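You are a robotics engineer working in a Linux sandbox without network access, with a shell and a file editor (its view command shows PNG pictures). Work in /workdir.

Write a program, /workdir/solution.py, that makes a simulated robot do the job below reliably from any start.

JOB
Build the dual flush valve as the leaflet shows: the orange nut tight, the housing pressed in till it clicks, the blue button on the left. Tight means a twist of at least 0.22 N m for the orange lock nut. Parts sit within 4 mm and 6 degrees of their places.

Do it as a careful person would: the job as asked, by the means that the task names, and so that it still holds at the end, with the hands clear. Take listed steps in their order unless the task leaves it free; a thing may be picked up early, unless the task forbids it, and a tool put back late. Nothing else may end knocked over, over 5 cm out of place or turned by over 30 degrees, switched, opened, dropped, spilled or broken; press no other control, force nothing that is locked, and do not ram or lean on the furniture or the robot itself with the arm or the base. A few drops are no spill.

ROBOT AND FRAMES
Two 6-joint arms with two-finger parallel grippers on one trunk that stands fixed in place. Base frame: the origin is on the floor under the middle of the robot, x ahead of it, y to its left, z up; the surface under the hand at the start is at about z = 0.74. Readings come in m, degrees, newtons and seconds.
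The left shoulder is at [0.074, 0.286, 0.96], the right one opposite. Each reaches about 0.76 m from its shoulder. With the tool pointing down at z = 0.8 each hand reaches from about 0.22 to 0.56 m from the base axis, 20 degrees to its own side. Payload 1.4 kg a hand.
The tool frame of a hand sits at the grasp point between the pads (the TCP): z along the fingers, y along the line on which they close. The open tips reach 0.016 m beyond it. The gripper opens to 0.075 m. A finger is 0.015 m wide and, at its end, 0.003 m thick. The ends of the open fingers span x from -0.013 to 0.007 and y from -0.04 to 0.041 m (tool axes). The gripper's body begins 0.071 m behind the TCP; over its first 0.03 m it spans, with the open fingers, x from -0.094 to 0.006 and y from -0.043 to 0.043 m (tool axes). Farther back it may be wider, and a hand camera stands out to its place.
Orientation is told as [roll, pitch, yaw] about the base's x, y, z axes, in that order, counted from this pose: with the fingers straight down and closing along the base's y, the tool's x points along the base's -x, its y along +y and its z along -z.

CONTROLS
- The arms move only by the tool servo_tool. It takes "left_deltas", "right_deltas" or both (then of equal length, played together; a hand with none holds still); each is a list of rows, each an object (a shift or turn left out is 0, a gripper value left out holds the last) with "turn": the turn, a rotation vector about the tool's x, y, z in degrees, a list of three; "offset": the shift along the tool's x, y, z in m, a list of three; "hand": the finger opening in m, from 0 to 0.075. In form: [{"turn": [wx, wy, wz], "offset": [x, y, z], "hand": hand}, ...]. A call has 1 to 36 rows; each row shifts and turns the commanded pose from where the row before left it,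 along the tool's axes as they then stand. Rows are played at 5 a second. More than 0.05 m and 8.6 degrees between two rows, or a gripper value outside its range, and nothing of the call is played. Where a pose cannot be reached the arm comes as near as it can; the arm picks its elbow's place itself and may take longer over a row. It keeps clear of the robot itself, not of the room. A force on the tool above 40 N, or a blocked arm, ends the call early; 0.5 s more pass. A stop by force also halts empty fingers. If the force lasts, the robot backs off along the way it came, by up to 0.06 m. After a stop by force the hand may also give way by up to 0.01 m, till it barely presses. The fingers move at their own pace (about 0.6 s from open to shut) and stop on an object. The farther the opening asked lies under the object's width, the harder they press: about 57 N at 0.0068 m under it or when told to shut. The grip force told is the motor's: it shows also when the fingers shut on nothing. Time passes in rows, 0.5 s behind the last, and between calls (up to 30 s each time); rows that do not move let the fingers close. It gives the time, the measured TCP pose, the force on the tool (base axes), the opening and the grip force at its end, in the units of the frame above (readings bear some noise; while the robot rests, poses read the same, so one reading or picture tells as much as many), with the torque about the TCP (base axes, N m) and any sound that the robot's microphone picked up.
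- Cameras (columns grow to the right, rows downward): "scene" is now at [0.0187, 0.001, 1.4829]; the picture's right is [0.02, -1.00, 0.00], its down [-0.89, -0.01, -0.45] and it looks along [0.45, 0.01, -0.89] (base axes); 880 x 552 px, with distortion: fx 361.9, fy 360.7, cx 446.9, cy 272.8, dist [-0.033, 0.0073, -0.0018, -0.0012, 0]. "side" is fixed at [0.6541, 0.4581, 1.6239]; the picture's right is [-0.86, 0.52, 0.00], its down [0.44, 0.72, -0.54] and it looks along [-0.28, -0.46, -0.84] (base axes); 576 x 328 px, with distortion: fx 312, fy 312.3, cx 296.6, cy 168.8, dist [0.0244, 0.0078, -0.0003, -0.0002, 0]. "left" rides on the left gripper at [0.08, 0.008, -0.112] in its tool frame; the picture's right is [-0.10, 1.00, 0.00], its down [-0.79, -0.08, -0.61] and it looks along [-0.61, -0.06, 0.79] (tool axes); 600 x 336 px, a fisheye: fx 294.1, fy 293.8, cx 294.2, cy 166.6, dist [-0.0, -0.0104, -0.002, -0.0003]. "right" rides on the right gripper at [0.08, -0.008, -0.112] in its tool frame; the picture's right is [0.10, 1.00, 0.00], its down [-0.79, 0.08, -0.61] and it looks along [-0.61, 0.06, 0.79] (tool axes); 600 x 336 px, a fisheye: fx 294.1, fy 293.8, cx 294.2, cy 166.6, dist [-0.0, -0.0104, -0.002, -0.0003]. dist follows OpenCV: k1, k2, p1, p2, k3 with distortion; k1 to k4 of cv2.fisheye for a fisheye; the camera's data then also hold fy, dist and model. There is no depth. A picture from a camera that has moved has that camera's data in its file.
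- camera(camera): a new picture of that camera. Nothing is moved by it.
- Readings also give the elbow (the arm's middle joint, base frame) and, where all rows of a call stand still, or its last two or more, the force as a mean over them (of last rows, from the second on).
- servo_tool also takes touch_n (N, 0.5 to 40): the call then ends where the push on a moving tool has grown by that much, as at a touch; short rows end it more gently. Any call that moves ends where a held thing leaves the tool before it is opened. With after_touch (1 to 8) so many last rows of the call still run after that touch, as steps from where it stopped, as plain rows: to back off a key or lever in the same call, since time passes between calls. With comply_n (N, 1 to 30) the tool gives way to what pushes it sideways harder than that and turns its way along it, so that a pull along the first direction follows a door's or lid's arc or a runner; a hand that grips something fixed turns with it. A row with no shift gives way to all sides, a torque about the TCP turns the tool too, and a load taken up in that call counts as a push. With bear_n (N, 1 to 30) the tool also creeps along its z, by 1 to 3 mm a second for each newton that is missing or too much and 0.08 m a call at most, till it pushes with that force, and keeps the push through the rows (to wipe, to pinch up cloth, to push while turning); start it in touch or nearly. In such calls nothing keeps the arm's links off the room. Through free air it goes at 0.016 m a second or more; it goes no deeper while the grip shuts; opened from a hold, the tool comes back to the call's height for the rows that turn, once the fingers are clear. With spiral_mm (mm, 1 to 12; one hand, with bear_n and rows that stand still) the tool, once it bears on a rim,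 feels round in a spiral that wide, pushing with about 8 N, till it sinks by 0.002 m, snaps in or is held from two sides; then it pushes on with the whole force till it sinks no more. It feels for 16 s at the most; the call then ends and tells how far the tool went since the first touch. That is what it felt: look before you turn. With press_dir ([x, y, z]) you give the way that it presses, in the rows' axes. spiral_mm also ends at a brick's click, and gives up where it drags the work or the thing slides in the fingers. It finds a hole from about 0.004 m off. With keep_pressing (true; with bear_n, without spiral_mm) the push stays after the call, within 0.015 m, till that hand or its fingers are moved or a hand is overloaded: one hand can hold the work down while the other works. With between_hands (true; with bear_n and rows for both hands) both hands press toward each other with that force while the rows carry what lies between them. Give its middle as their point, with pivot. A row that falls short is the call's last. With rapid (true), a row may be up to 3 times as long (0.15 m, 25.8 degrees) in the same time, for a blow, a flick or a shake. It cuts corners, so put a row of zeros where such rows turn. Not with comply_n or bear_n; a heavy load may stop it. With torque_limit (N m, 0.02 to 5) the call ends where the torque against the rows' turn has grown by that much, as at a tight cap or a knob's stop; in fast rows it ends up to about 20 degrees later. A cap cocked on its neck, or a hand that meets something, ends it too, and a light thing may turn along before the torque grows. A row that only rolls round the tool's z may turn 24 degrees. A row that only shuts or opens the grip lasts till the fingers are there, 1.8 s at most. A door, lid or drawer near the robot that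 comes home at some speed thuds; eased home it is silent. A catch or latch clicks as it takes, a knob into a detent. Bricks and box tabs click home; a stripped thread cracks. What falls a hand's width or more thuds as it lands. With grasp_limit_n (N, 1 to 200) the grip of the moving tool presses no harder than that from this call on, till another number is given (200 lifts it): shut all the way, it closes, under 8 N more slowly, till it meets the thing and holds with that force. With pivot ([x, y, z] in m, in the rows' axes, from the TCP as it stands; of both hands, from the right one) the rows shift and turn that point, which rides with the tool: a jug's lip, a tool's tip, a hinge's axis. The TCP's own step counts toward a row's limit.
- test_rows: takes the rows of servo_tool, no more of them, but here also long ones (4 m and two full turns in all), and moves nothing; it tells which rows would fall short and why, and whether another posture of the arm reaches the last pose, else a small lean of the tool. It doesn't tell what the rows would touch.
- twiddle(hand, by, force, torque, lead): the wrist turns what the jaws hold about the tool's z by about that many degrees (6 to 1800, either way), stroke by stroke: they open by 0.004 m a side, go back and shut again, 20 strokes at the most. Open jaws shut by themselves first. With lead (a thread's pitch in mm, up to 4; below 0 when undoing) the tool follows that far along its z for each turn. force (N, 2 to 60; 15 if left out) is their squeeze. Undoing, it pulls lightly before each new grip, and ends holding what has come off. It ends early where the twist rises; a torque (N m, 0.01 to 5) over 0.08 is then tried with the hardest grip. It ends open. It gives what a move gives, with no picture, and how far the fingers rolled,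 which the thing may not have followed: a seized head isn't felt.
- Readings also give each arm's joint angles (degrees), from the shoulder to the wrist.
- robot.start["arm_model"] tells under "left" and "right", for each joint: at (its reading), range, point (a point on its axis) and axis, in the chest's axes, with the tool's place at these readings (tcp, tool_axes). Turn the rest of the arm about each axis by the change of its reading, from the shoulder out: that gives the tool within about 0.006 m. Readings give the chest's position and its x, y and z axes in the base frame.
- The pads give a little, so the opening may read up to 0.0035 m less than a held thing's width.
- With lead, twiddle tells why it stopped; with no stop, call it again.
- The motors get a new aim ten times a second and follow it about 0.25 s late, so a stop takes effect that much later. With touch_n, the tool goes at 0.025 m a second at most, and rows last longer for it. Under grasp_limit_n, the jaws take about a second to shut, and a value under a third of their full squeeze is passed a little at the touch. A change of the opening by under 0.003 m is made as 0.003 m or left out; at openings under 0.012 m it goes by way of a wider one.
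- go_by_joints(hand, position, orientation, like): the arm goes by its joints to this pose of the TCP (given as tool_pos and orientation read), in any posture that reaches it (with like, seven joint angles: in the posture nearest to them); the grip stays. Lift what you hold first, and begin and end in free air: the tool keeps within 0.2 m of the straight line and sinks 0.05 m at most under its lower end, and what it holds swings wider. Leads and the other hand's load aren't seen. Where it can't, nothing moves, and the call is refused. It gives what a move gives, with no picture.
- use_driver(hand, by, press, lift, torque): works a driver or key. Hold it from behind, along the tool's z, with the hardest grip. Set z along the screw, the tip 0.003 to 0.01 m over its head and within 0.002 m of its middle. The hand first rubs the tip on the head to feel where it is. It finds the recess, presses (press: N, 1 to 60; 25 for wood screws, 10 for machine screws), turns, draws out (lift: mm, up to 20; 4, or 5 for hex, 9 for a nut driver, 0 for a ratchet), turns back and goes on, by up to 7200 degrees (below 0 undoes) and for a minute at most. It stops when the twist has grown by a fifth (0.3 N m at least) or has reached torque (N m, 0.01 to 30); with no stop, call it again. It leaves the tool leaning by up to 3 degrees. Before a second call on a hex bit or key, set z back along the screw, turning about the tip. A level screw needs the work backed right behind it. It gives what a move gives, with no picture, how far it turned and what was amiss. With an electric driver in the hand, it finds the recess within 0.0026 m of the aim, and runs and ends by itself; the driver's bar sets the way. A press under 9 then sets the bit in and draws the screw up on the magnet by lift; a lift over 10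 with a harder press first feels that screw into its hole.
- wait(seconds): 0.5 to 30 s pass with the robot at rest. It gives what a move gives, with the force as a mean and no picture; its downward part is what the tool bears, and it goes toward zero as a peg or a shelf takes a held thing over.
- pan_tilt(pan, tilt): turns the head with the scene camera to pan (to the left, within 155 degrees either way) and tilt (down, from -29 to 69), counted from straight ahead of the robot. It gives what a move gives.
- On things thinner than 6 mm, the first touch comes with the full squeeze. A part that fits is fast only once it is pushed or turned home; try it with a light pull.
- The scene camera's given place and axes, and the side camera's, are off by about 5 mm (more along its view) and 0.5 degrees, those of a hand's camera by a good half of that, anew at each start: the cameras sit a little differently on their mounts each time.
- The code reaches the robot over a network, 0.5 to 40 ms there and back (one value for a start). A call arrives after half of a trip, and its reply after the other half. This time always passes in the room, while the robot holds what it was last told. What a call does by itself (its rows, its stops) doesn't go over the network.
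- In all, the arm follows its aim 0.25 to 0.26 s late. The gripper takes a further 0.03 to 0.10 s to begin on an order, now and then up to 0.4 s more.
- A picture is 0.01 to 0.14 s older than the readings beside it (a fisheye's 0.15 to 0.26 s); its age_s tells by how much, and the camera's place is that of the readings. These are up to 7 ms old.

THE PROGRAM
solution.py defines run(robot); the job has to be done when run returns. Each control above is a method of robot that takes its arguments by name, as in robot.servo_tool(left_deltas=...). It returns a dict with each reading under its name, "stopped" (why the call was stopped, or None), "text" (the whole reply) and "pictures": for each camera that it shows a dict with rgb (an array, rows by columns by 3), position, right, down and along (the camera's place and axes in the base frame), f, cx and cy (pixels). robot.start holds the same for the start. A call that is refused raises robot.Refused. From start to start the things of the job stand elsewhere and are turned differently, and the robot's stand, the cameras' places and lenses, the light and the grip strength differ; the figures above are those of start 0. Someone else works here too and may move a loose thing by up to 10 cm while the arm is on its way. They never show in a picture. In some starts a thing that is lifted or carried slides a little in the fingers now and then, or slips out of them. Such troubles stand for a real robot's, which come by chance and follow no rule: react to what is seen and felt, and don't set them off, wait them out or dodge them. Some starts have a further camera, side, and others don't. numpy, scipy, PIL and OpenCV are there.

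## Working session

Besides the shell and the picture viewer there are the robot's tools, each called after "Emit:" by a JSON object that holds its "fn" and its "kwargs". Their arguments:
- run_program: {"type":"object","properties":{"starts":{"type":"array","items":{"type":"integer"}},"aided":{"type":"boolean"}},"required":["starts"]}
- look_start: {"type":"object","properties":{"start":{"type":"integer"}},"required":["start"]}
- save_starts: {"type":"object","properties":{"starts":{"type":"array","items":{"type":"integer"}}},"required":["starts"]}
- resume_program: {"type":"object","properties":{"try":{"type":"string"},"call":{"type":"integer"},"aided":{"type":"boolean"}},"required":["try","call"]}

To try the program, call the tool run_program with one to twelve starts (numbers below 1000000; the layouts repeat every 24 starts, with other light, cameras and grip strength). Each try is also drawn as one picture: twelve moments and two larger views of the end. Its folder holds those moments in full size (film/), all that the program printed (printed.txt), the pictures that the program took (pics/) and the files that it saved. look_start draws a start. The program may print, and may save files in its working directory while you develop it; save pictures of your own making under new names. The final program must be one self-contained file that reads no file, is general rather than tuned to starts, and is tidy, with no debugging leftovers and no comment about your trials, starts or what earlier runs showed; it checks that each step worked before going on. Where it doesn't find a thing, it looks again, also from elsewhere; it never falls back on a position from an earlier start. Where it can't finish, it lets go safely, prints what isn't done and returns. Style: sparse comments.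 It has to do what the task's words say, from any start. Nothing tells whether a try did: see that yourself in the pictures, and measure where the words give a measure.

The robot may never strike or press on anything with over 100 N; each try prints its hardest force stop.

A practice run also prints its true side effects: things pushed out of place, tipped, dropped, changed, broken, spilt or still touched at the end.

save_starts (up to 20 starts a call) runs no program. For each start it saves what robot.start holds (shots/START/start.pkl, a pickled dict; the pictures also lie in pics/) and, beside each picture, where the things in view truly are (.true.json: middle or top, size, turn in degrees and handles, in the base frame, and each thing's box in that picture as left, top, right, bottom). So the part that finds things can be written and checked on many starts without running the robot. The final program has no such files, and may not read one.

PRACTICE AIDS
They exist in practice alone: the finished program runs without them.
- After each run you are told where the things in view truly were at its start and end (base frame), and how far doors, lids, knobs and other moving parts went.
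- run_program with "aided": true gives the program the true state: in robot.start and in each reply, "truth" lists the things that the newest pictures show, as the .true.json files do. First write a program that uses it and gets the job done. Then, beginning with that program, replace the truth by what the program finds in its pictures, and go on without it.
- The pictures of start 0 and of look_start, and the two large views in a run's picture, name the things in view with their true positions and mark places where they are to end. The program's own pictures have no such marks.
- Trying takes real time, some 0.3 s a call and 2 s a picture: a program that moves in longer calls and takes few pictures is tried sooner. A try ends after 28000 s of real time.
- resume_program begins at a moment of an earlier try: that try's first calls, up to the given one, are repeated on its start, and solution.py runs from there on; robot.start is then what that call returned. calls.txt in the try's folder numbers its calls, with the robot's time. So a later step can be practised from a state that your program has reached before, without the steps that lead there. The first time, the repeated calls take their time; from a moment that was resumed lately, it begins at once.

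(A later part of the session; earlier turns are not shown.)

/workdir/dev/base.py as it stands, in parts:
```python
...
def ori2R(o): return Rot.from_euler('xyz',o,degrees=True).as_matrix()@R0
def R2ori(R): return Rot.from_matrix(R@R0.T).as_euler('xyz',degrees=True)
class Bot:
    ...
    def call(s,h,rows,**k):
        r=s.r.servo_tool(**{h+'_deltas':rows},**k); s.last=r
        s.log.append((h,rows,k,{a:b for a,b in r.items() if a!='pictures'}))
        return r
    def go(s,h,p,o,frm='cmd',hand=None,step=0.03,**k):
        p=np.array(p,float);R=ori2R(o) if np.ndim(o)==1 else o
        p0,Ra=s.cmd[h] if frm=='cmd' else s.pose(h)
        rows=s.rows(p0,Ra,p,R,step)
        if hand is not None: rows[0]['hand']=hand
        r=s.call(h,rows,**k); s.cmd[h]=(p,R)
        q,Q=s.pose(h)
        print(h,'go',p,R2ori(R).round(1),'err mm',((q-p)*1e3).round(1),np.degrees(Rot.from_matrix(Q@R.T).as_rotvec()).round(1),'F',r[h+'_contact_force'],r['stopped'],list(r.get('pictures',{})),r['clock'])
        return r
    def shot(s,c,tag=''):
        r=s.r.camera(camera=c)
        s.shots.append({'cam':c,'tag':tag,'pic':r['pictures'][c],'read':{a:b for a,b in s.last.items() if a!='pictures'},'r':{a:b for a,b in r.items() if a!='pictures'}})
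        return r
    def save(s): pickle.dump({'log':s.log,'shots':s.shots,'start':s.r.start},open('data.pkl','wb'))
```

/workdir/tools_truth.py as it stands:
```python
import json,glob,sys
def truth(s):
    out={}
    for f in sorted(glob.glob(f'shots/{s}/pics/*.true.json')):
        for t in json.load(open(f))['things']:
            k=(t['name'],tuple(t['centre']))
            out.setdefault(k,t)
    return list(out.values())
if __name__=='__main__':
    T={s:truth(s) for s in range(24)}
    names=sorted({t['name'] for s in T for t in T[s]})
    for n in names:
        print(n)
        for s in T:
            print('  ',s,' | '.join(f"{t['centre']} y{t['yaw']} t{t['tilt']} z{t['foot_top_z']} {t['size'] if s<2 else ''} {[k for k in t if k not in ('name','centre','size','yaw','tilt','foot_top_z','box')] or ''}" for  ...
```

View /workdir/runs/003_start0/film.png

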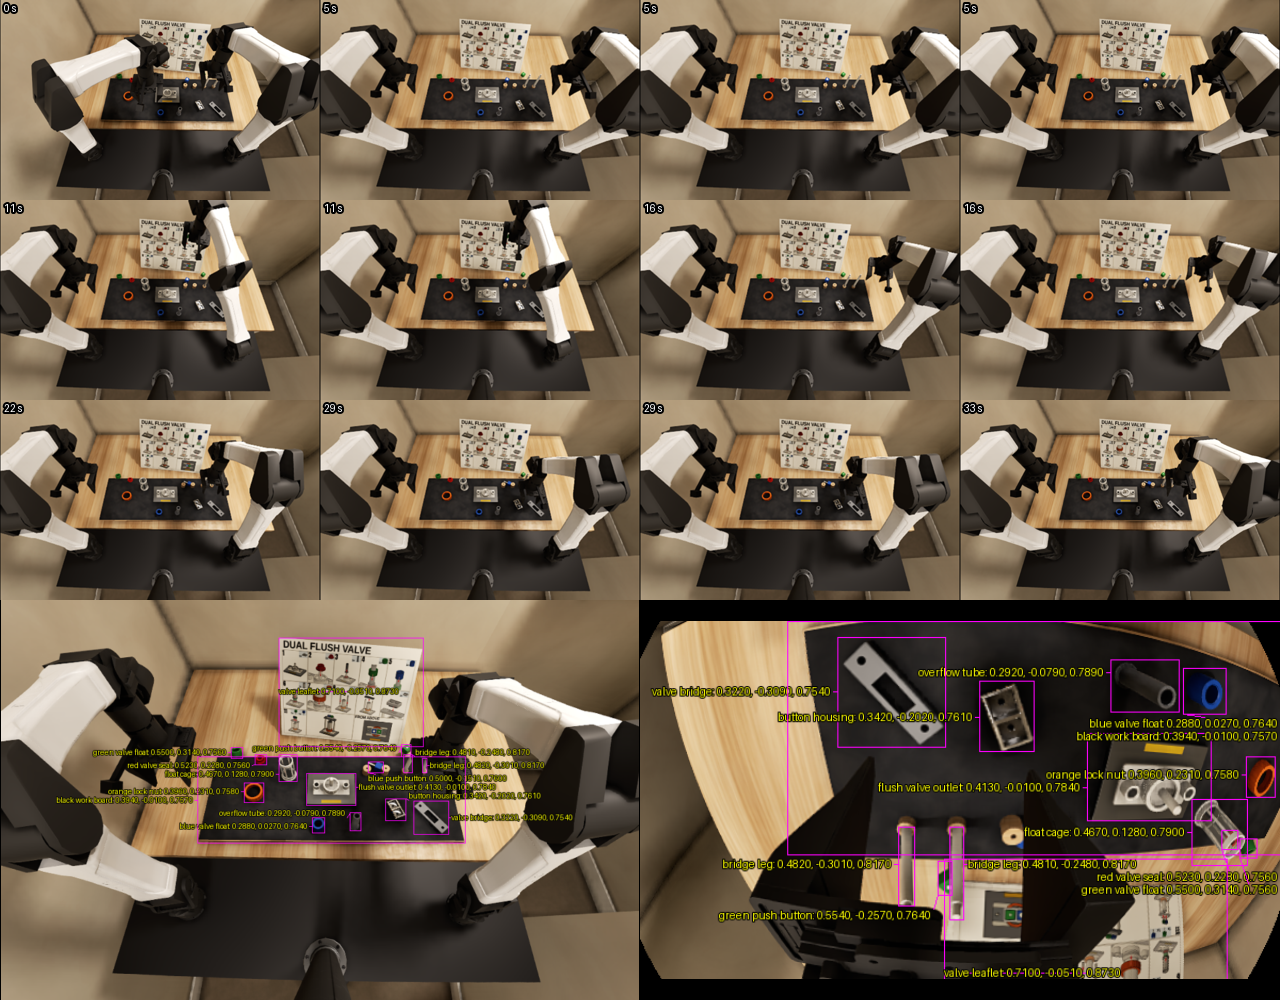

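```bash
cd /workdir; cat > dev/kin0.py <<'E'
import pickle,numpy as np
from scipy.spatial.transform import Rotation as Rot
np.set_printoptions(precision=4,suppress=True,linewidth=200)
def zero(m):
    P=np.array(m['point']);A=np.array(m['axis']);at=np.radians(m['at']);t=np.array(m['tcp']);T=np.array(m['tool_axes']).T
    P=P.copy();A=A.copy()
    for i in range(7):
        if i==2: continue
        R=Rot.from_rotvec(-at[i]*A[i]/np.linalg.norm(A[i])).as_matrix()
        for j in range(i+1,7):
            P[j]=P[i]+R@(P[j]-P[i]);A[j]=R@A[j]
        t=P[i]+R@(t-P[i]);T=R@T
    return P,A,t,T
for s in (0,5):
  d=pickle.load(open(f'shots/{s}/start.pkl','rb'))
  for h in('left','right'):
    P,A,t,T=zero(d['arm_model'][h]);print(s,h);print(np.hstack([P,A]));print(t,T.ravel())
E
python3 dev/kin0.py; python3 -c "
import cv2,numpy as np
ims=[cv2.imread(f'runs/003_start0/pics/{n:03d}_right.png') for n in (9,14,32,34,36,41)]
cv2.imwrite('view/b.png',np.vstack([np.hstack(ims[i*2:i*2+2]) for i in range(3)]))
"
```

```text
0 left
[[ 0.06    0.3    -0.0409  0.      0.     -1.    ]
 [ 0.08    0.3     0.     -0.      1.      0.    ]
 [ 0.08    0.3     0.      0.      0.      0.    ]
 [ 0.08    0.3     0.264  -0.      1.     -0.    ]
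 [ 0.02    0.2999  0.509  -0.      1.      0.    ]
 [-0.0195  0.3     0.583  -1.     -0.     -0.0001]
 [ 0.02    0.2647  0.5829 -0.0001  1.      0.0001]]
[0.064  0.1337 0.5829] [ 1.     -0.0001  0.0001  0.     -0.0001 -1.      0.      1.     -0.0001]
0 right
[[ 0.06   -0.3    -0.0409  0.      0.      1.    ]
 [ 0.08   -0.2999 -0.     -0.      1.      0.    ]
 [ 0.08   -0.2999 -0.      0.      0.      0.    ]
 [ 0.08   -0.2999  0.264  -0.      1.      0.    ]
 [ 0.02   -0.3     0.509  -0.      1.      0.    ]
 [-0.0195 -0.3     0.583   1.      0.     -0.0001]
 [ 0.02   -0.2648  0.5829  0.      1.      0.    ]]
[ 0.0639 -0.1338  0.583 ] [ 1.     -0.0001  0.      0.      0.      1.     -0.0001 -1.      0.    ]
5 left
[[ 0.06    0.3    -0.0409  0.      0.     -1.    ]
 [ 0.08    0.3     0.     -0.0001  1.      0.    ]
 [ 0.08    0.3     0.      0.      0.      0.    ]
 [ 0.08    0.2999  0.264  -0.0001  1.     -0.    ]
 [ 0.0201  0.3     0.509  -0.0001  1.      0.    ]
 [-0.0194  0.2999  0.583  -1.     -0.0001 -0.0001]
 [ 0.0201  0.2646  0.5831 -0.0001  1.      0.0001]]
[0.0642 0.1336 0.5831] [ 1.     -0.0001  0.0001  0.0001 -0.0001 -1.      0.0001  1.     -0.0001]
5 right
[[ 0.06   -0.3    -0.0409  0.      0.      1.    ]
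 [ 0.08   -0.3     0.     -0.0001  1.      0.    ]
 [ 0.08   -0.3     0.      0.      0.      0.    ]
 [ 0.08   -0.3     0.264  -0.0001  1.      0.    ]
 [ 0.0199 -0.3     0.509  -0.0001  1.      0.    ]
 [-0.0196 -0.3001  0.583   1.      0.0001  0.    ]
 [ 0.0199 -0.2648  0.583  -0.0001  1.     -0.    ]]
[ 0.0639 -0.1337  0.583 ] [ 1.     -0.     -0.0001  0.0002  0.      1.     -0.     -1.     -0.    ]
```

View /workdir/view/b.png

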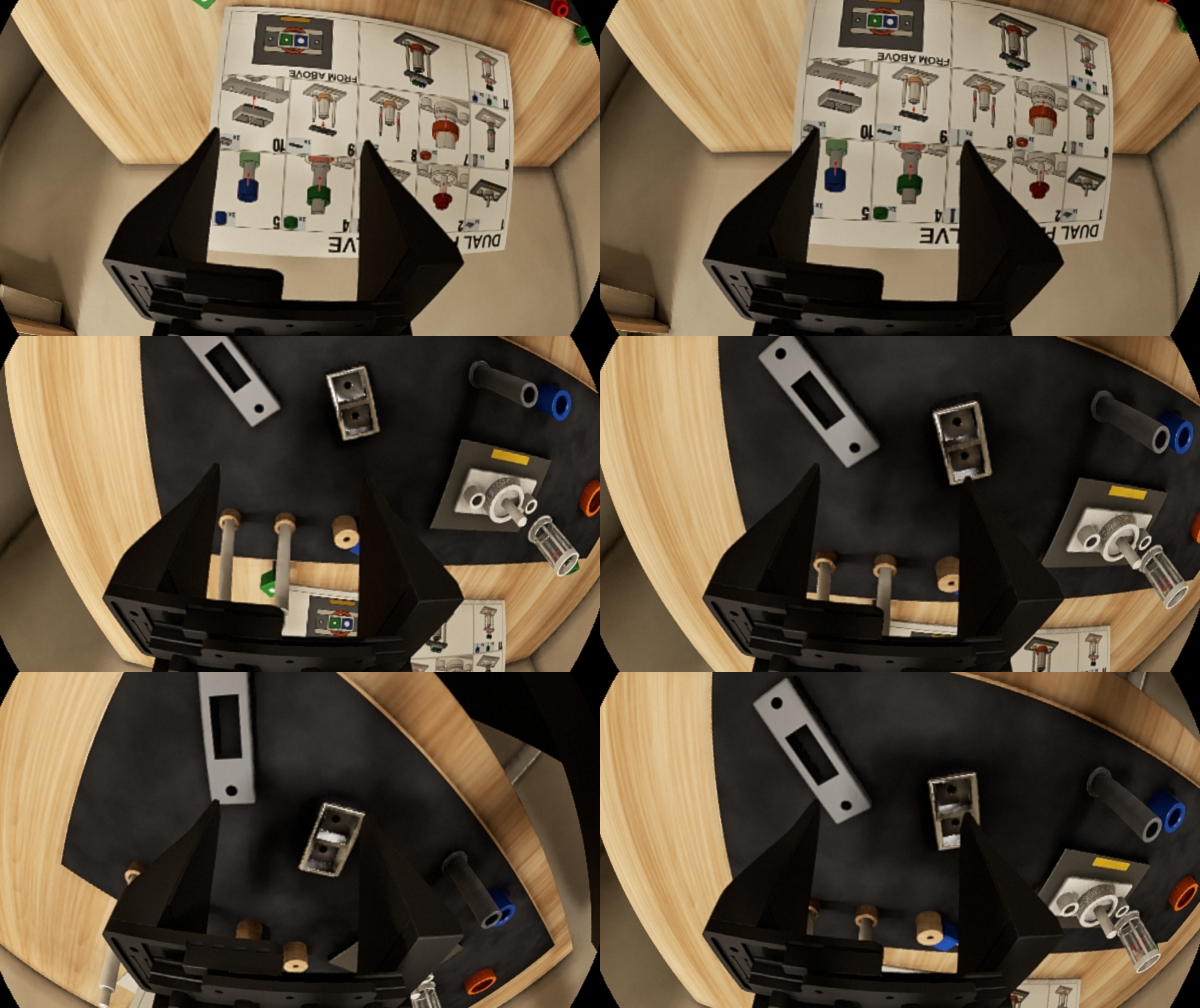

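```bash
cd /workdir; cat >> dev/base.py <<'E'
def ik(h,p,R):
    sg=1 if h=='left' else -1
    W=p-0.044*R[:,0]-0.1663*R[:,2]-np.array([0.06,0.3*sg,0.96])
    az=np.arctan2(W[1],W[0]); e=np.array([np.cos(az),np.sin(az),0]); n=np.array([-e[1],e[0],0])
    z=R[:,2]; d=z-n*(z@n); d/=np.linalg.norm(d)
    K=W-0.074*d; r=K@e-0.02; hh=K[2]; D=np.hypot(r,hh)
    c=(D*D-0.264**2-0.25224**2)/(2*0.264*0.25224)
    if abs(c)>1: return None
    b=np.arccos(c); q2=np.arctan2(r,hh)-np.arctan2(0.25224*np.sin(b),0.264+0.25224*c); q3=b+np.radians(13.76)
    q4=np.arctan2(d@e,d[2])%(2*np.pi)-q2-q3
    u=np.cross(n,d); q5=np.arctan2(z@d,-sg*(z@n))
    q6=sg*np.arctan2(-R[:,0]@np.cross(z,u),R[:,0]@u)
    return np.degrees([-sg*az,q2,q3,q4,q5,q6])
E
cat > /tmp/t.py <<'E'
exec(open('dev/base.py').read())
d=pickle.load(open('runs/003_start0/data.pkl','rb'))
for h,rows,k,r in d['log'][::3]:
    for h in('left','right'): print(h,ik(h,np.array(r[h+'_tool_pos']),ori2R(r[h+'_orientation'])).round(1),r[h+'_joint angles'])
for t in (0,15,30,45,60):
  for z in (0.76,0.8,0.85,0.9,0.95,1.0):
    xs=[x for x in np.arange(0.1,0.9,0.002) if (q:=ik('right',np.array([x,-0.3,z]),ori2R([0,-t,0]))) is not None and q[2]>35 and abs(q[3])<86]
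    print((t,z,round(min(xs)-0.06,3).item(),round(max(xs)-0.06,3).item()),end=' ')
  print()
E
python3 /tmp/t.py
```

```text
left [-10.1   3.6 100.2  75.9  90.   -8.6] [-10.1, 3.6, 0.0, 100.2, 75.9, 90.0, -8.6]
right [15.2 12.  93.6 74.4 89.4 14.8] [15.2, 12.0, 0.0, 93.5, 74.4, 89.4, 14.7]
left [-10.2   3.7 100.1  76.1  90.   -9.8] [-10.2, 3.7, 0.0, 100.1, 76.1, 90.0, -9.8]
right [-10.3   4.7 100.   75.4  89.9  -9.7] [-10.2, 4.7, 0.0, 100.1, 75.3, 89.9, -9.6]
left [-10.2   3.8 100.   76.2  90.   -9.8] [-10.2, 3.7, 0.0, 100.0, 76.1, 90.0, -9.8]
right [18.8 53.9 17.  81.1 99.1 21.8] [18.8, 54.6, 0.0, 15.5, 81.9, 99.2, 21.9]
left [-10.2   3.7 100.   76.1  90.   -9.9] [-10.2, 3.7, 0.0, 100.0, 76.1, 90.0, -9.8]
right [ 5.7 25.7 82.1 50.3 95.1 10.9] [5.7, 25.7, 0.0, 82.0, 50.3, 95.1, 10.9]
left [-10.2   3.8  99.8  76.2  90.   -9.9] [-10.2, 3.8, 0.0, 99.9, 76.1, 90.0, -9.8]
right [  0.5  20.5 101.8  36.2 106.3   5.4] [0.5, 20.5, 0.0, 101.7, 36.2, 106.3, 5.4]
left [-10.2   3.8  99.8  76.2  90.   -9.9] [-10.2, 3.8, 0.0, 99.8, 76.2, 90.0, -9.9]
right [  8.8  22.1 101.6  57.1  90.2   7. ] [8.8, 22.1, 0.0, 101.6, 57.1, 90.1, 7.0]
left [-10.2   3.8  99.8  76.3  90.   -9.9] [-10.2, 3.8, 0.0, 99.8, 76.2, 90.0, -9.9]
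right [ 22.5  16.7 122.   43.1  89.9 -57.3] [22.5, 16.7, 0.0, 122.0, 43.0, 89.9, -57.3]
left [-10.2   3.8  99.7  76.3  90.   -9.9] [-10.2, 3.8, 0.0, 99.7, 76.2, 90.0, -9.9]
right [  9.4  10.  104.8  66.6  90.    9.6] [9.4, 10.1, 0.0, 104.8, 66.6, 90.0, 9.6]
(0, 0.76, 0.04, 0.48) (0, 0.8, 0.04, 0.476) (0, 0.85, 0.04, 0.466) (0, 0.9, 0.04, 0.448) (0, 0.95, 0.04, 0.41) (0, 1.0, 0.11, 0.338) 
(15, 0.76, 0.04, 0.544) (15, 0.8, 0.04, 0.54) (15, 0.85, 0.04, 0.528) (15, 0.9, 0.04, 0.512) (15, 0.95, 0.04, 0.49) (15, 1.0, 0.074, 0.46) 
(30, 0.76, 0.04, 0.608) (30, 0.8, 0.05, 0.604) (30, 0.85, 0.046, 0.594) (30, 0.9, 0.046, 0.58) (30, 0.95, 0.046, 0.558) (30, 1.0, 0.056, 0.53) 
(45, 0.76, 0.04, 0.666) (45, 0.8, 0.04, 0.664) (45, 0.85, 0.088, 0.656) (45, 0.9, 0.088, 0.646) (45, 0.95, 0.088, 0.628) (45, 1.0, 0.088, 0.604) 
(60, 0.76, 0.04, 0.71) (60, 0.8, 0.04, 0.712) (60, 0.85, 0.04, 0.71) (60, 0.9, 0.124, 0.702) (60, 0.95, 0.124, 0.69) (60, 1.0, 0.124, 0.672) 
```

```bash
cd /workdir; python3 - <<'E'
s=open('dev/base.py').read()
s=s.replace("""        p0,Ra=s.cmd[h] if""","""        q=ik(h,p,R)
        if q is None or q[2]<28 or abs(q[3])>87 or abs(q[5])>116: print('UNREACH',p,q); return None
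        p0,Ra=s.cmd[h] if""")
open('dev/base.py','w').write(s)
E
cat dev/base.py > solution.py; cat >> solution.py <<'E'
def aim(t,az,tilt,d,up=0):
    R=ori2R([0,-tilt,az]); return np.array(t)-R[:,2]*d-R[:,0]*up,R
def run(robot):
    b=Bot(robot)
    b.go('right',[0.30,-0.35,1.0],[0,0,0])
    b.go('left',[0.40,0.15,1.0],[0,-30,0])
    for y in (0.17,0.06):
        for z in (1.0,0.93,0.86):
            if b.go('left',[0.53+(z-0.74)*0.55,y,z],[0,-35,0]): b.shot('left','leaf')
    b.go('left',[0.45,0.2,1.0],[0,-30,0])
    b.go('left',[0.3,0.35,1.0],[0,0,0])
    b.go('right',[0.45,-0.15,1.0],[0,-30,0])
    for y in (-0.03,-0.13):
        for z in (1.0,0.93,0.87):
            if b.go('right',[0.53+(z-0.74)*0.55,y,z],[0,-35,0]): b.shot('right','leaf')
    b.go('right',[0.45,-0.1,1.0],[0,-30,0])
    O=np.array([0.41,-0.07,0.0])
    for az,t,z,dx in ((30,0,0.93,0.03),(30,0,0.85,0.03),(0,0,0.85,0.03),(0,-20,0.85,0.06),(60,-20,0.85,0.06),(90,0,0.85,0.03),(30,30,0.85,0.02),(30,45,0.84,0.02)):
        e=np.array([np.cos(np.radians(az)),np.sin(np.radians(az)),0])
        if b.go('right',O+e*dx+[0,0,z],[0,-t,az]): b.shot('right','out')
    b.go('right',[0.40,-0.1,0.97],[0,0,0])
    b.save()
E
```

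```text
(no output)
```

Emit:
{"fn": "run_program", "kwargs": {"starts": [9], "aided": true}}

```text
start 9: the program ran to its end; ended at 32 s after 27 calls; force stops 0; side effects: none; picture: runs/004_start9/film.png
truly, at the start (base frame, m): red valve seal middle [0.316, -0.092, 0.756], turned -19.0 degrees; overflow tube middle [0.261, -0.18, 0.789], turned -58.0 degrees; green valve float middle [0.267, 0.128, 0.759], turned -102.0 degrees; blue valve float middle [0.294, 0.067, 0.764], turned -100.0 degrees; float cage middle [0.381, 0.256, 0.79], turned -118.0 degrees; bridge leg middle [0.475, -0.31, 0.817], turned -90.0 degrees; bridge leg middle [0.475, -0.37, 0.817], turned -90.0 degrees; valve bridge middle [0.418, -0.265, 0.754], turned 81.0 degrees; blue push button middle [0.528, -0.131, 0.773], turned 94.0 degrees; green push button middle [0.528, -0.201, 0.773], turned 147.0 degrees; orange lock nut middle [0.479, 0.236, 0.758], turned 139.0 degrees; button housing middle [0.395, -0.383, 0.761], turned -13.0 degrees; flush valve outlet middle [0.41, -0.07, 0.784], turned -90.0 degrees; black work board middle [0.39, -0.07, 0.757], turned -90.0 degrees; valve leaflet middle [0.666, 0.021, 0.873], turned -87.0 degrees
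truly, at the end (base frame, m): red valve seal middle [0.316, -0.092, 0.756], turned -19.0 degrees; overflow tube middle [0.261, -0.18, 0.789], turned -58.0 degrees; green valve float middle [0.267, 0.128, 0.759], turned -102.0 degrees; blue valve float middle [0.294, 0.067, 0.764], turned -100.0 degrees; float cage middle [0.381, 0.256, 0.79], turned -118.0 degrees; bridge leg middle [0.475, -0.31, 0.817], turned -90.0 degrees; bridge leg middle [0.475, -0.37, 0.817], turned -90.0 degrees; valve bridge middle [0.418, -0.265, 0.754], turned 81.0 degrees; blue push button middle [0.528, -0.131, 0.773], turned 94.0 degrees; green push button middle [0.528, -0.201, 0.773], turned 147.0 degrees; orange lock nut middle [0.479, 0.236, 0.758], turned 139.0 degrees; button housing middle [0.395, -0.383, 0.761], turned -13.0 degrees; flush valve outlet middle [0.41, -0.07, 0.784], turned -90.0 degrees; black work board middle [0.39, -0.07, 0.757], turned -90.0 degrees; valve leaflet middle [0.666, 0.021, 0.873], turned -87.0 degrees
right go [ 0.3  -0.35  1.  ] [0. 0. 0.] err mm [-0.4  2.3 -2.8] [ 0.2 -0.9 -1.1] F [-5.2, 2.1, -3.1] None [] 1.2
left go [0.4  0.15 1.  ] [  0. -30.   0.] err mm [-3.  -2.1 -3.8] [-0.3  2.3  0.8] F [5.4, -3.6, 2.6] None [] 2.9
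UNREACH [0.673 0.17  1.   ] None
left go [0.6345 0.17   0.93  ] [  0. -35.   0.] err mm [ 1.5  0.5 10.7] [-0.4 -1.2  0.7] F [-16.0, 3.4, -4.3] None [] 5.4
left go [0.596 0.17  0.86 ] [  0. -35.   0.] err mm [ -8.4   4.9 -16.4] [0.9 3.6 0. ] F [9.8, -2.4, -0.5] None [] 6.6
UNREACH [0.673 0.06  1.   ] None
UNREACH [0.6345 0.06   0.93  ] None
left go [0.596 0.06  0.86 ] [  0. -35.   0.] err mm [-0.3 -4.4  8.1] [-1.1 -1.1 -1.6] F [-11.7, 5.2, -1.7] None [] 8.0
left go [0.45 0.2  1.  ] [  0. -30.   0.] err mm [ 7.3 -1.3  1.5] [-0.2 -1.7  1. ] F [5.6, -1.8, 2.1] None [] 10.3
left go [0.3  0.35 1.  ] [0. 0. 0.] err mm [7.7 2.6 0.6] [ 0.5 -0.6  0.8] F [5.5, 0.1, 2.1] None [] 12.6
right go [ 0.45 -0.15  1.  ] [  0. -30.   0.] err mm [-8.6 -2.8 -0.1] [-0.1  1.9  1.3] F [-6.7, -4.0, -3.3] None [] 14.9
UNREACH [ 0.673 -0.03   1.   ] None
UNREACH [ 0.6345 -0.03    0.93  ] None
right go [ 0.6015 -0.03    0.87  ] [  0. -35.   0.] err mm [ 8.4  4.6 12.2] [ 1.7 -1.8  0.6] F [-5.4, -3.2, -0.2] None [] 17.1
UNREACH [ 0.673 -0.13   1.   ] None
UNREACH [ 0.6345 -0.13    0.93  ] None
right go [ 0.6015 -0.13    0.87  ] [  0. -35.   0.] err mm [ -5.8  -2.5 -12.8] [-1.2  2.1 -1.1] F [9.4, 3.8, -0.2] None [] 18.4
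right go [ 0.45 -0.1   1.  ] [  0. -30.   0.] err mm [ 5.2  3.6 -5.2] [ 0.7 -0.4  0.8] F [2.6, 2.2, 1.0] None [] 20.4
UNREACH [ 0.436 -0.055  0.93 ] None
right go [ 0.436 -0.055  0.85 ] [ 0.  0. 30.] err mm [ 3.  -6.8  0.2] [-0.3 -1.4 -1.8] F [-10.3, -7.3, -1.8] None [] 22.1
right go [ 0.44 -0.07  0.85] [0. 0. 0.] err mm [ -3.7  -3.3 -11.5] [-1.3  1.4  1.2] F [9.9, 6.2, -0.8] None [] 23.7
UNREACH [ 0.47 -0.07  0.85] None
UNREACH [ 0.44  -0.018  0.85 ] None
right go [ 0.41 -0.04  0.85] [ 0.  0. 90.] err mm [ -1.2  -4.  -10.3] [-1.4  1.2 -2.2] F [8.1, 6.9, -1.1] None [] 26.7
right go [ 0.4273 -0.06    0.85  ] [  0. -30.  30.] err mm [ -7.2   0.2 -10.1] [-1.6  2.4  2.4] F [5.9, 4.5, -1.8] None [] 29.1
right go [ 0.4273 -0.06    0.84  ] [  0. -45.  30.] err mm [-12.9  -6.1 -18.7] [-2.6  4.8  0.5] F [5.1, 3.4, -2.9] None [] 30.0
right go [ 0.4  -0.1   0.97] [0. 0. 0.] err mm [10.5  5.5  1.1] [ 1.  -3.9  1.3] F [-7.6, -3.5, -3.2] None [] 32.0
```

```bash
cd /workdir; cat > dev/mont.py <<'E'
import sys,pickle,cv2,numpy as np
def load(run): return pickle.load(open(f'runs/{run}/data.pkl','rb'))
def mont(ims,n,out='view/a.png',sc=1):
    ims=[cv2.resize(i,None,fx=sc,fy=sc,interpolation=cv2.INTER_CUBIC) for i in ims] if sc!=1 else list(ims)
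    H=max(i.shape[0] for i in ims);W=max(i.shape[1] for i in ims)
    ims=[cv2.copyMakeBorder(i,0,H-i.shape[0],0,W-i.shape[1],cv2.BORDER_CONSTANT) for i in ims]
    while len(ims)%n: ims.append(ims[0]*0)
    cv2.imwrite(out,np.vstack([np.hstack(ims[i:i+n]) for i in range(0,len(ims),n)])[...,::-1])
E
python3 -c "
import sys;sys.path.append('dev')
from mont import *
d=load('004_start9')
mont([s['pic']['rgb'][::-1,::-1] for s in d['shots'] if s['tag']=='leaf'],2,sc=1.5)
mont([s['pic']['rgb'][::-1,::-1] for s in d['shots'] if s['tag']=='out'],2,'view/b.png',sc=1.5)
"
```

```text
(no output)
```

View /workdir/view/a.png

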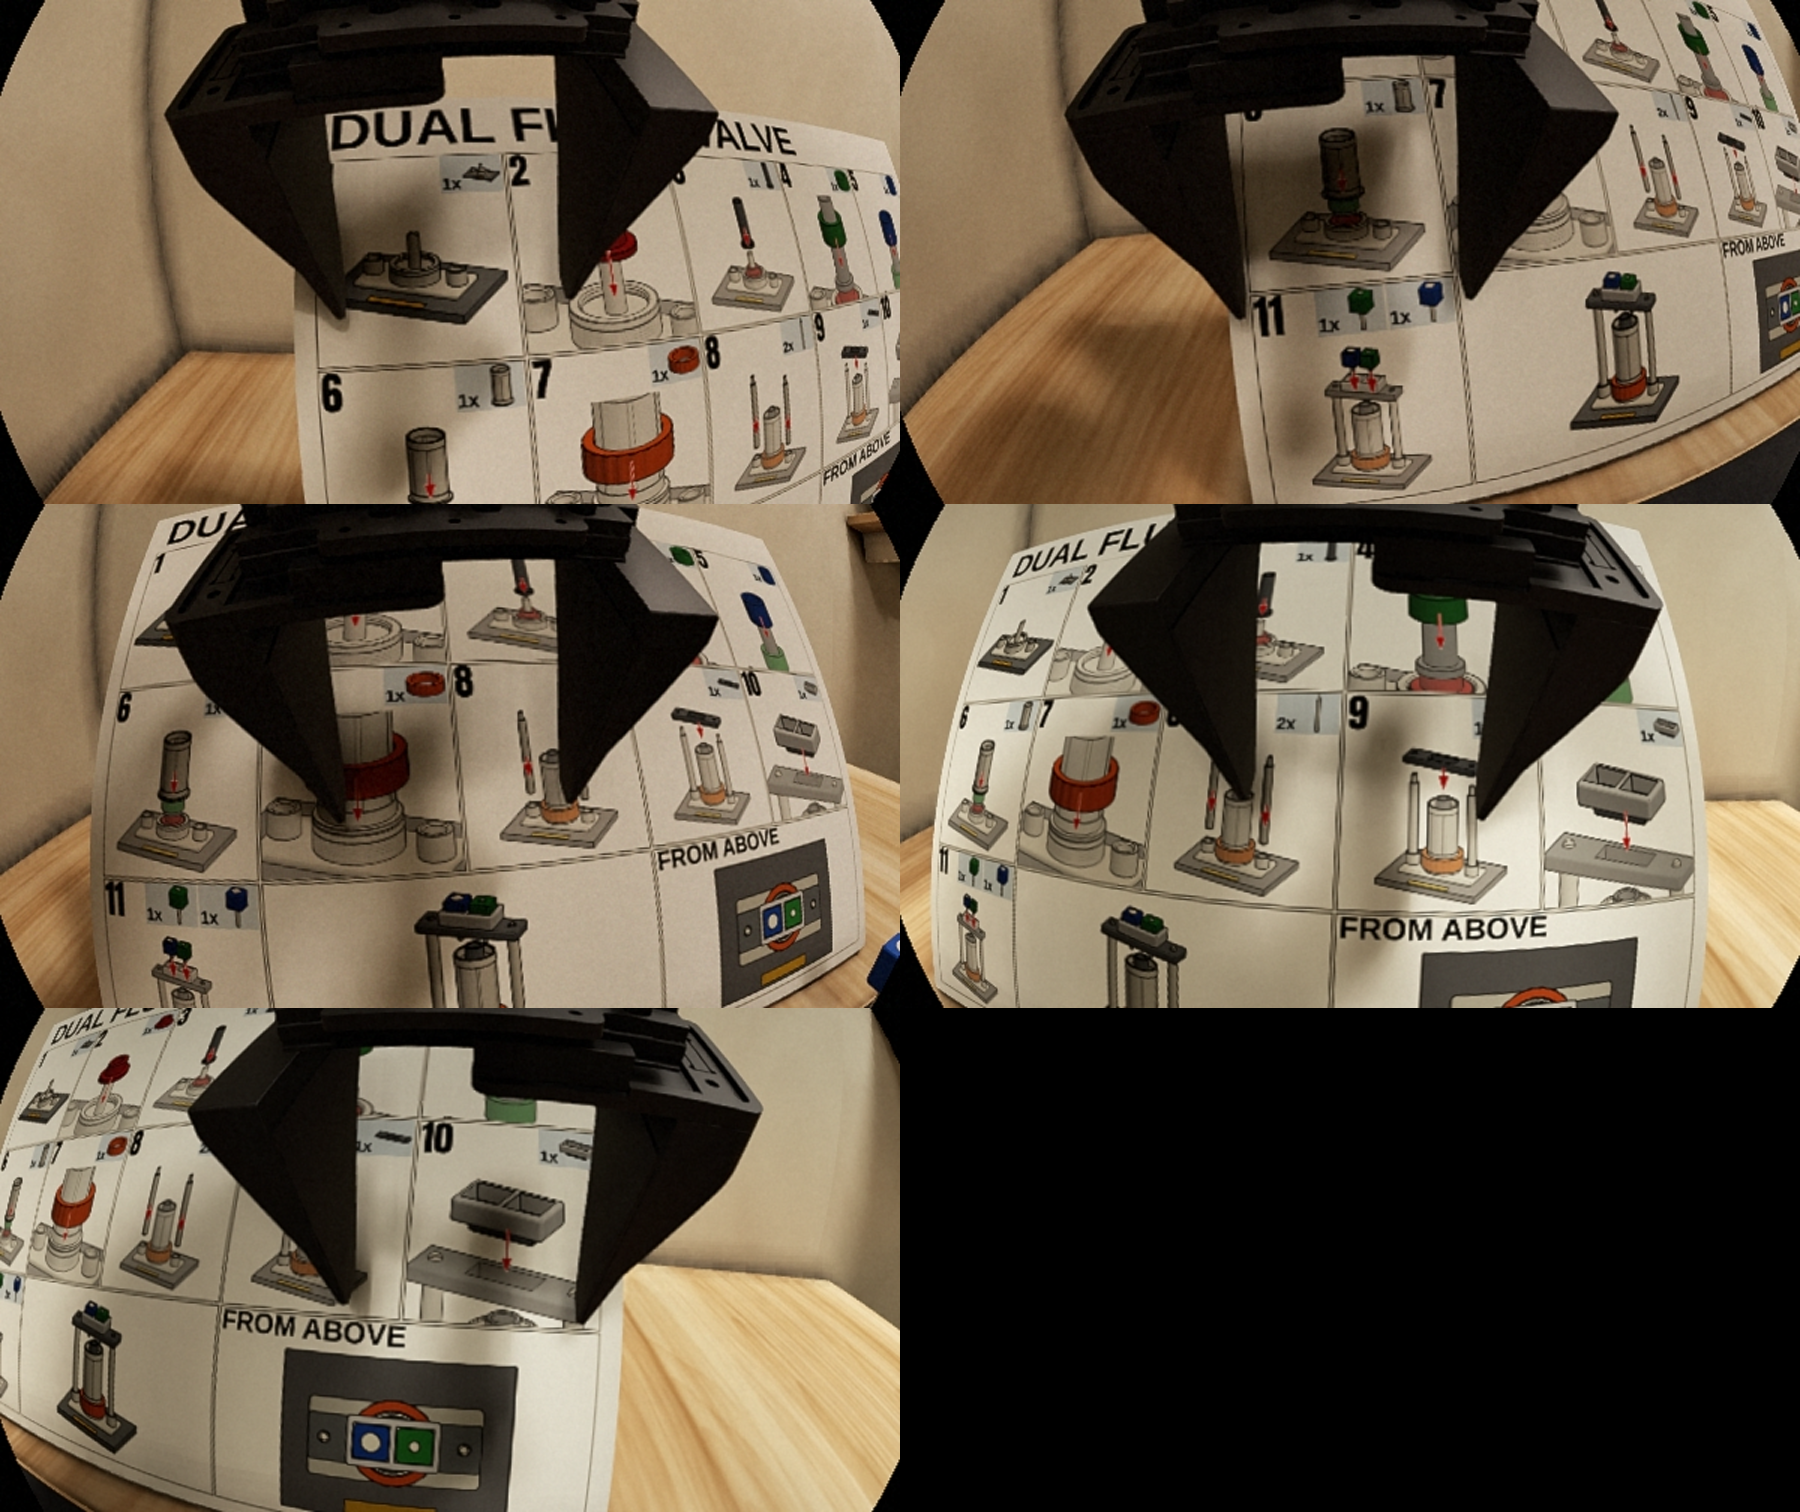

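View /workdir/view/b.png

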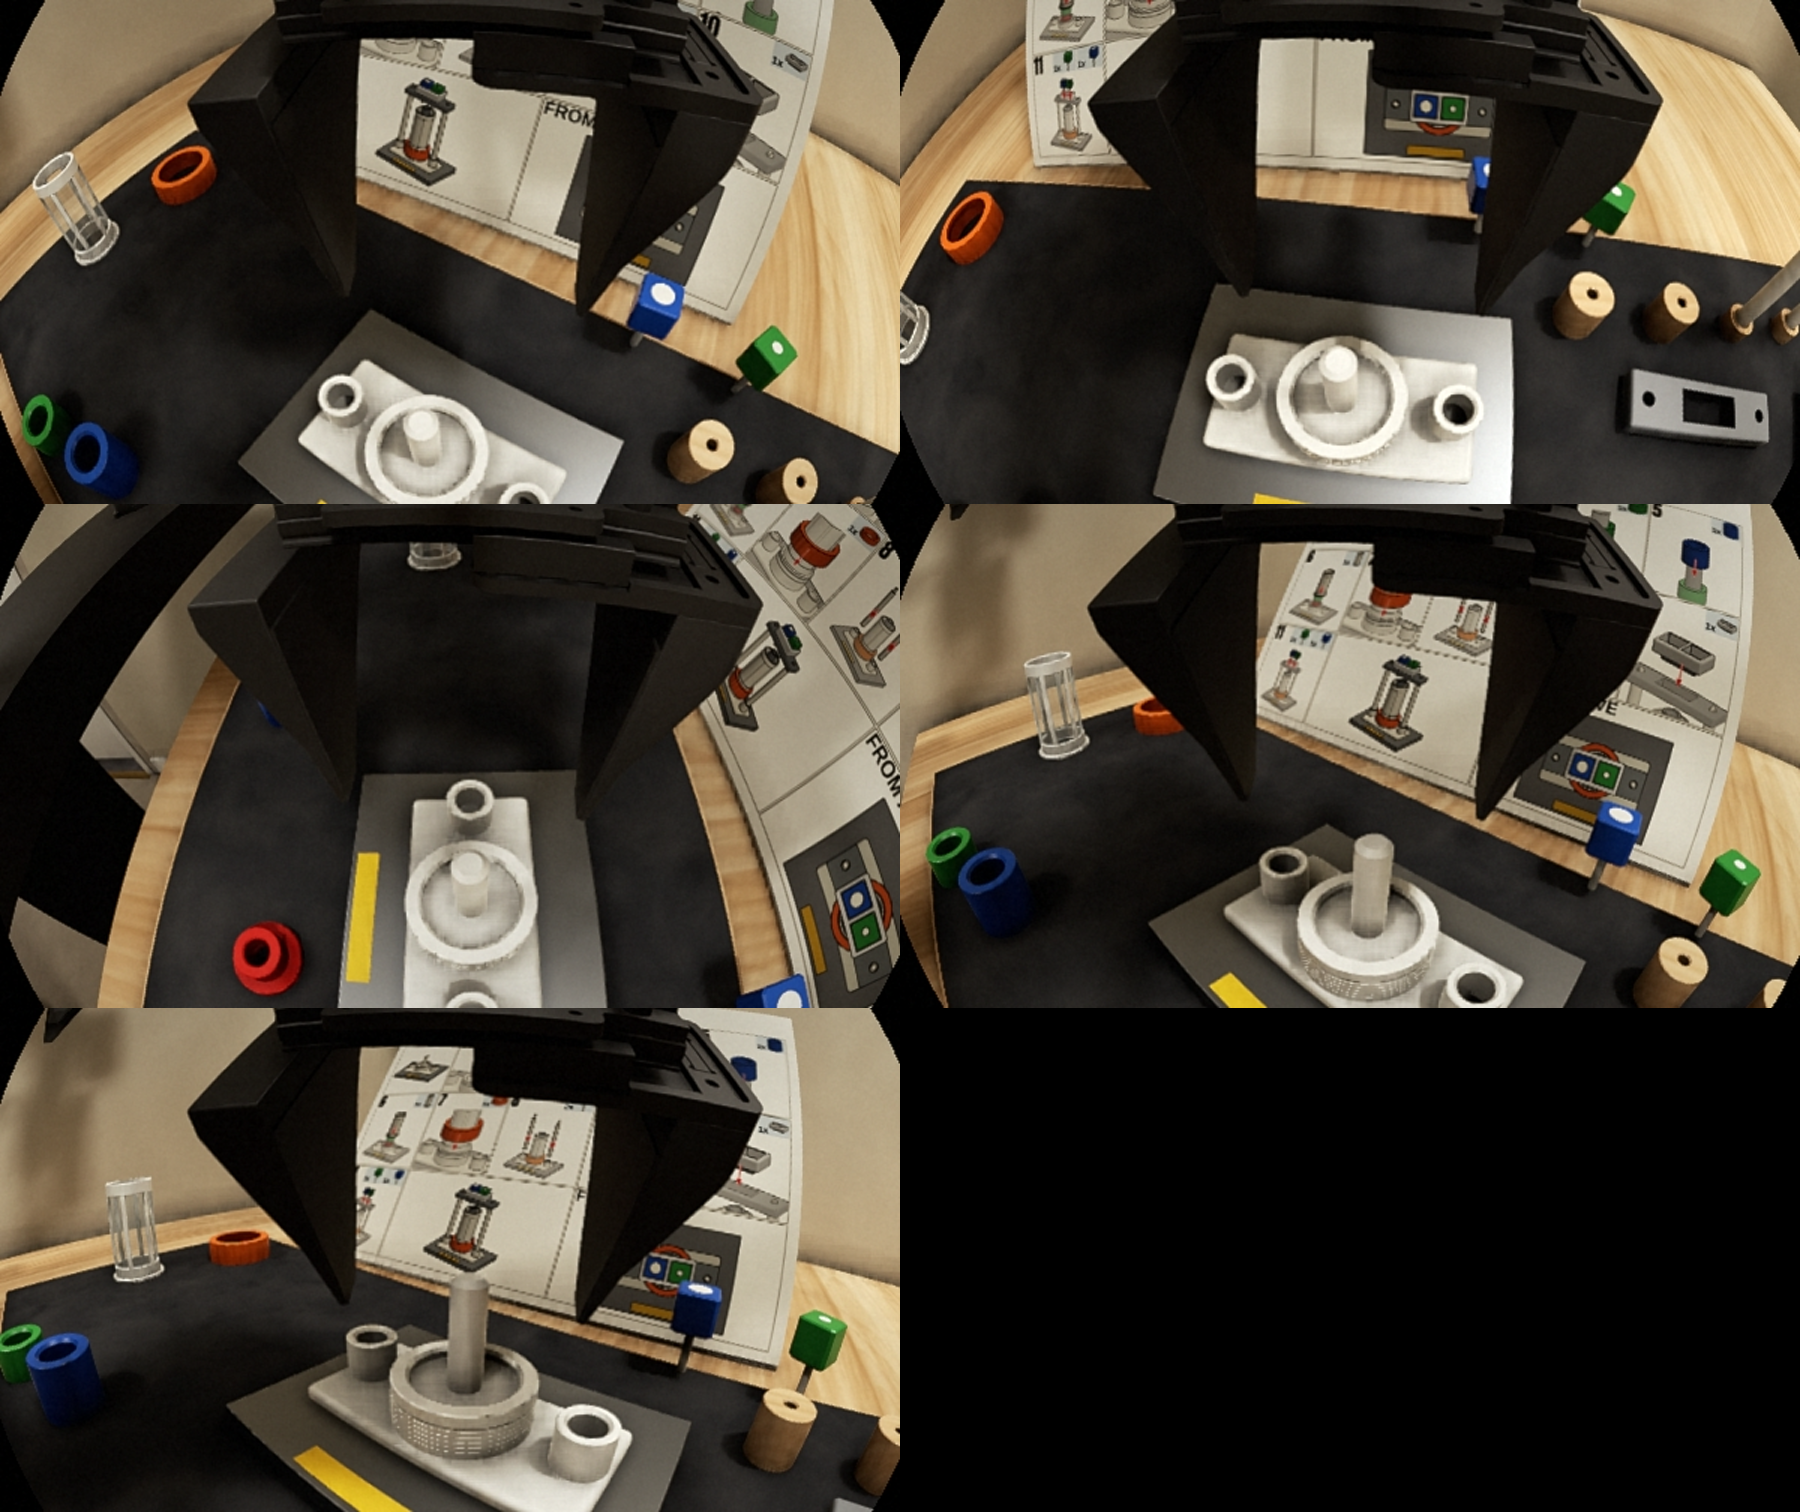

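```bash
cd /workdir
cat >> dev/base.py <<'E'
def fk(h,q):
    sg=1 if h=='left' else -1
    P=np.array([[0.06,0.3*sg,0],[0.08,0.3*sg,0],[0.08,0.3*sg,0.264],[0.02,0.3*sg,0.509],[0.02,0.3*sg,0.583],[0.02,0.3*sg,0.583]])+[0,0,0.96]
    A=np.array([[0,0,-sg],[0,1,0],[0,1,0],[0,1,0],[-sg,0,0],[0,1,0]],float)
    p=P[5]+[0.044,-0.1663*sg,0]; R=np.array([[1,0,0],[0,0,-sg],[0,sg,0]],float)
    for i in range(5,-1,-1):
        Q=Rot.from_rotvec(A[i]*np.radians(q[i])).as_matrix(); p=P[i]+Q@(p-P[i]); R=Q@R
    return p,R
def joints(r,h): return np.delete(np.array(r[h+'_joint angles']),2)
E
cat > /tmp/t.py <<'E'
exec(open('dev/base.py').read())
d=pickle.load(open('runs/004_start9/data.pkl','rb'))
for h,rows,k,r in d['log'][::4]:
    for h in('left','right'):
        p,R=fk(h,joints(r,h)); print((p-r[h+'_tool_pos'])*1e3,R2ori(R)-r[h+'_orientation'])
E
python3 /tmp/t.py
cat dev/base.py > solution.py; cat >> solution.py <<'E'
def run(robot):
    b=Bot(robot)
    b.go('right',[0.30,-0.35,1.0],[0,0,0])
    h='left'
    b.go(h,[0.42,0.1,0.95],[0,-25,-25])
    q0=ik(h,*b.cmd[h]); qc=q0.copy(); rec=[]
    def step(dq,hold=0):
        nonlocal qc
        qc=qc+dq; p,R=fk(h,qc); rows=b.rows(*b.cmd[h],p,R)+[{}]*hold
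        r=b.call(h,rows); b.cmd[h]=(p,R)
        rec.append((qc.copy(),joints(r,h),r[h+'_contact_force'],r[h+'_wrist_torque'],r['clock'],r[h+'_tool_pos'],r[h+'_orientation']))
    for i in range(4): step(0,2)
    for s in (1,-1,1):
        for i in range(14): step(s*np.full(6,0.4),2)
        for i in range(3): step(0,2)
    for j in range(6):
        for a in (5,-10,5):
            step(np.eye(6)[j]*a); step(0,2); step(0,10)
    pickle.dump(rec,open('rec.pkl','wb'))
    b.save()
E
```

```text
[-0.2114 -0.042   0.1229] [-0.0059  0.0343  0.0014]
[-0.0961  0.0278 -0.0619] [-0.0245  0.0638 -0.0992]
[-0.0941  0.497  -0.3481] [0.0537 0.0504 0.0055]
[-0.0581 -0.1997  0.3597] [-0.0214 -0.0496 -0.1001]
[-0.1373 -0.0719 -0.0594] [ 0.0273 -0.032   0.0002]
[-0.0575 -0.0987  0.5   ] [ 0.0263 -0.0503 -0.0115]
[-0.0208 -0.1626 -0.2234] [ 0.011   0.0674 -0.0998]
[ 0.0933 -0.0747 -0.2866] [ 0.0276 -0.032  -0.0073]
[ 0.027  -0.2423 -0.0852] [ 0.011  -0.0326 -0.0998]
[0.1023 0.2706 0.3761] [-0.0107 -0.0789  0.0342]
```

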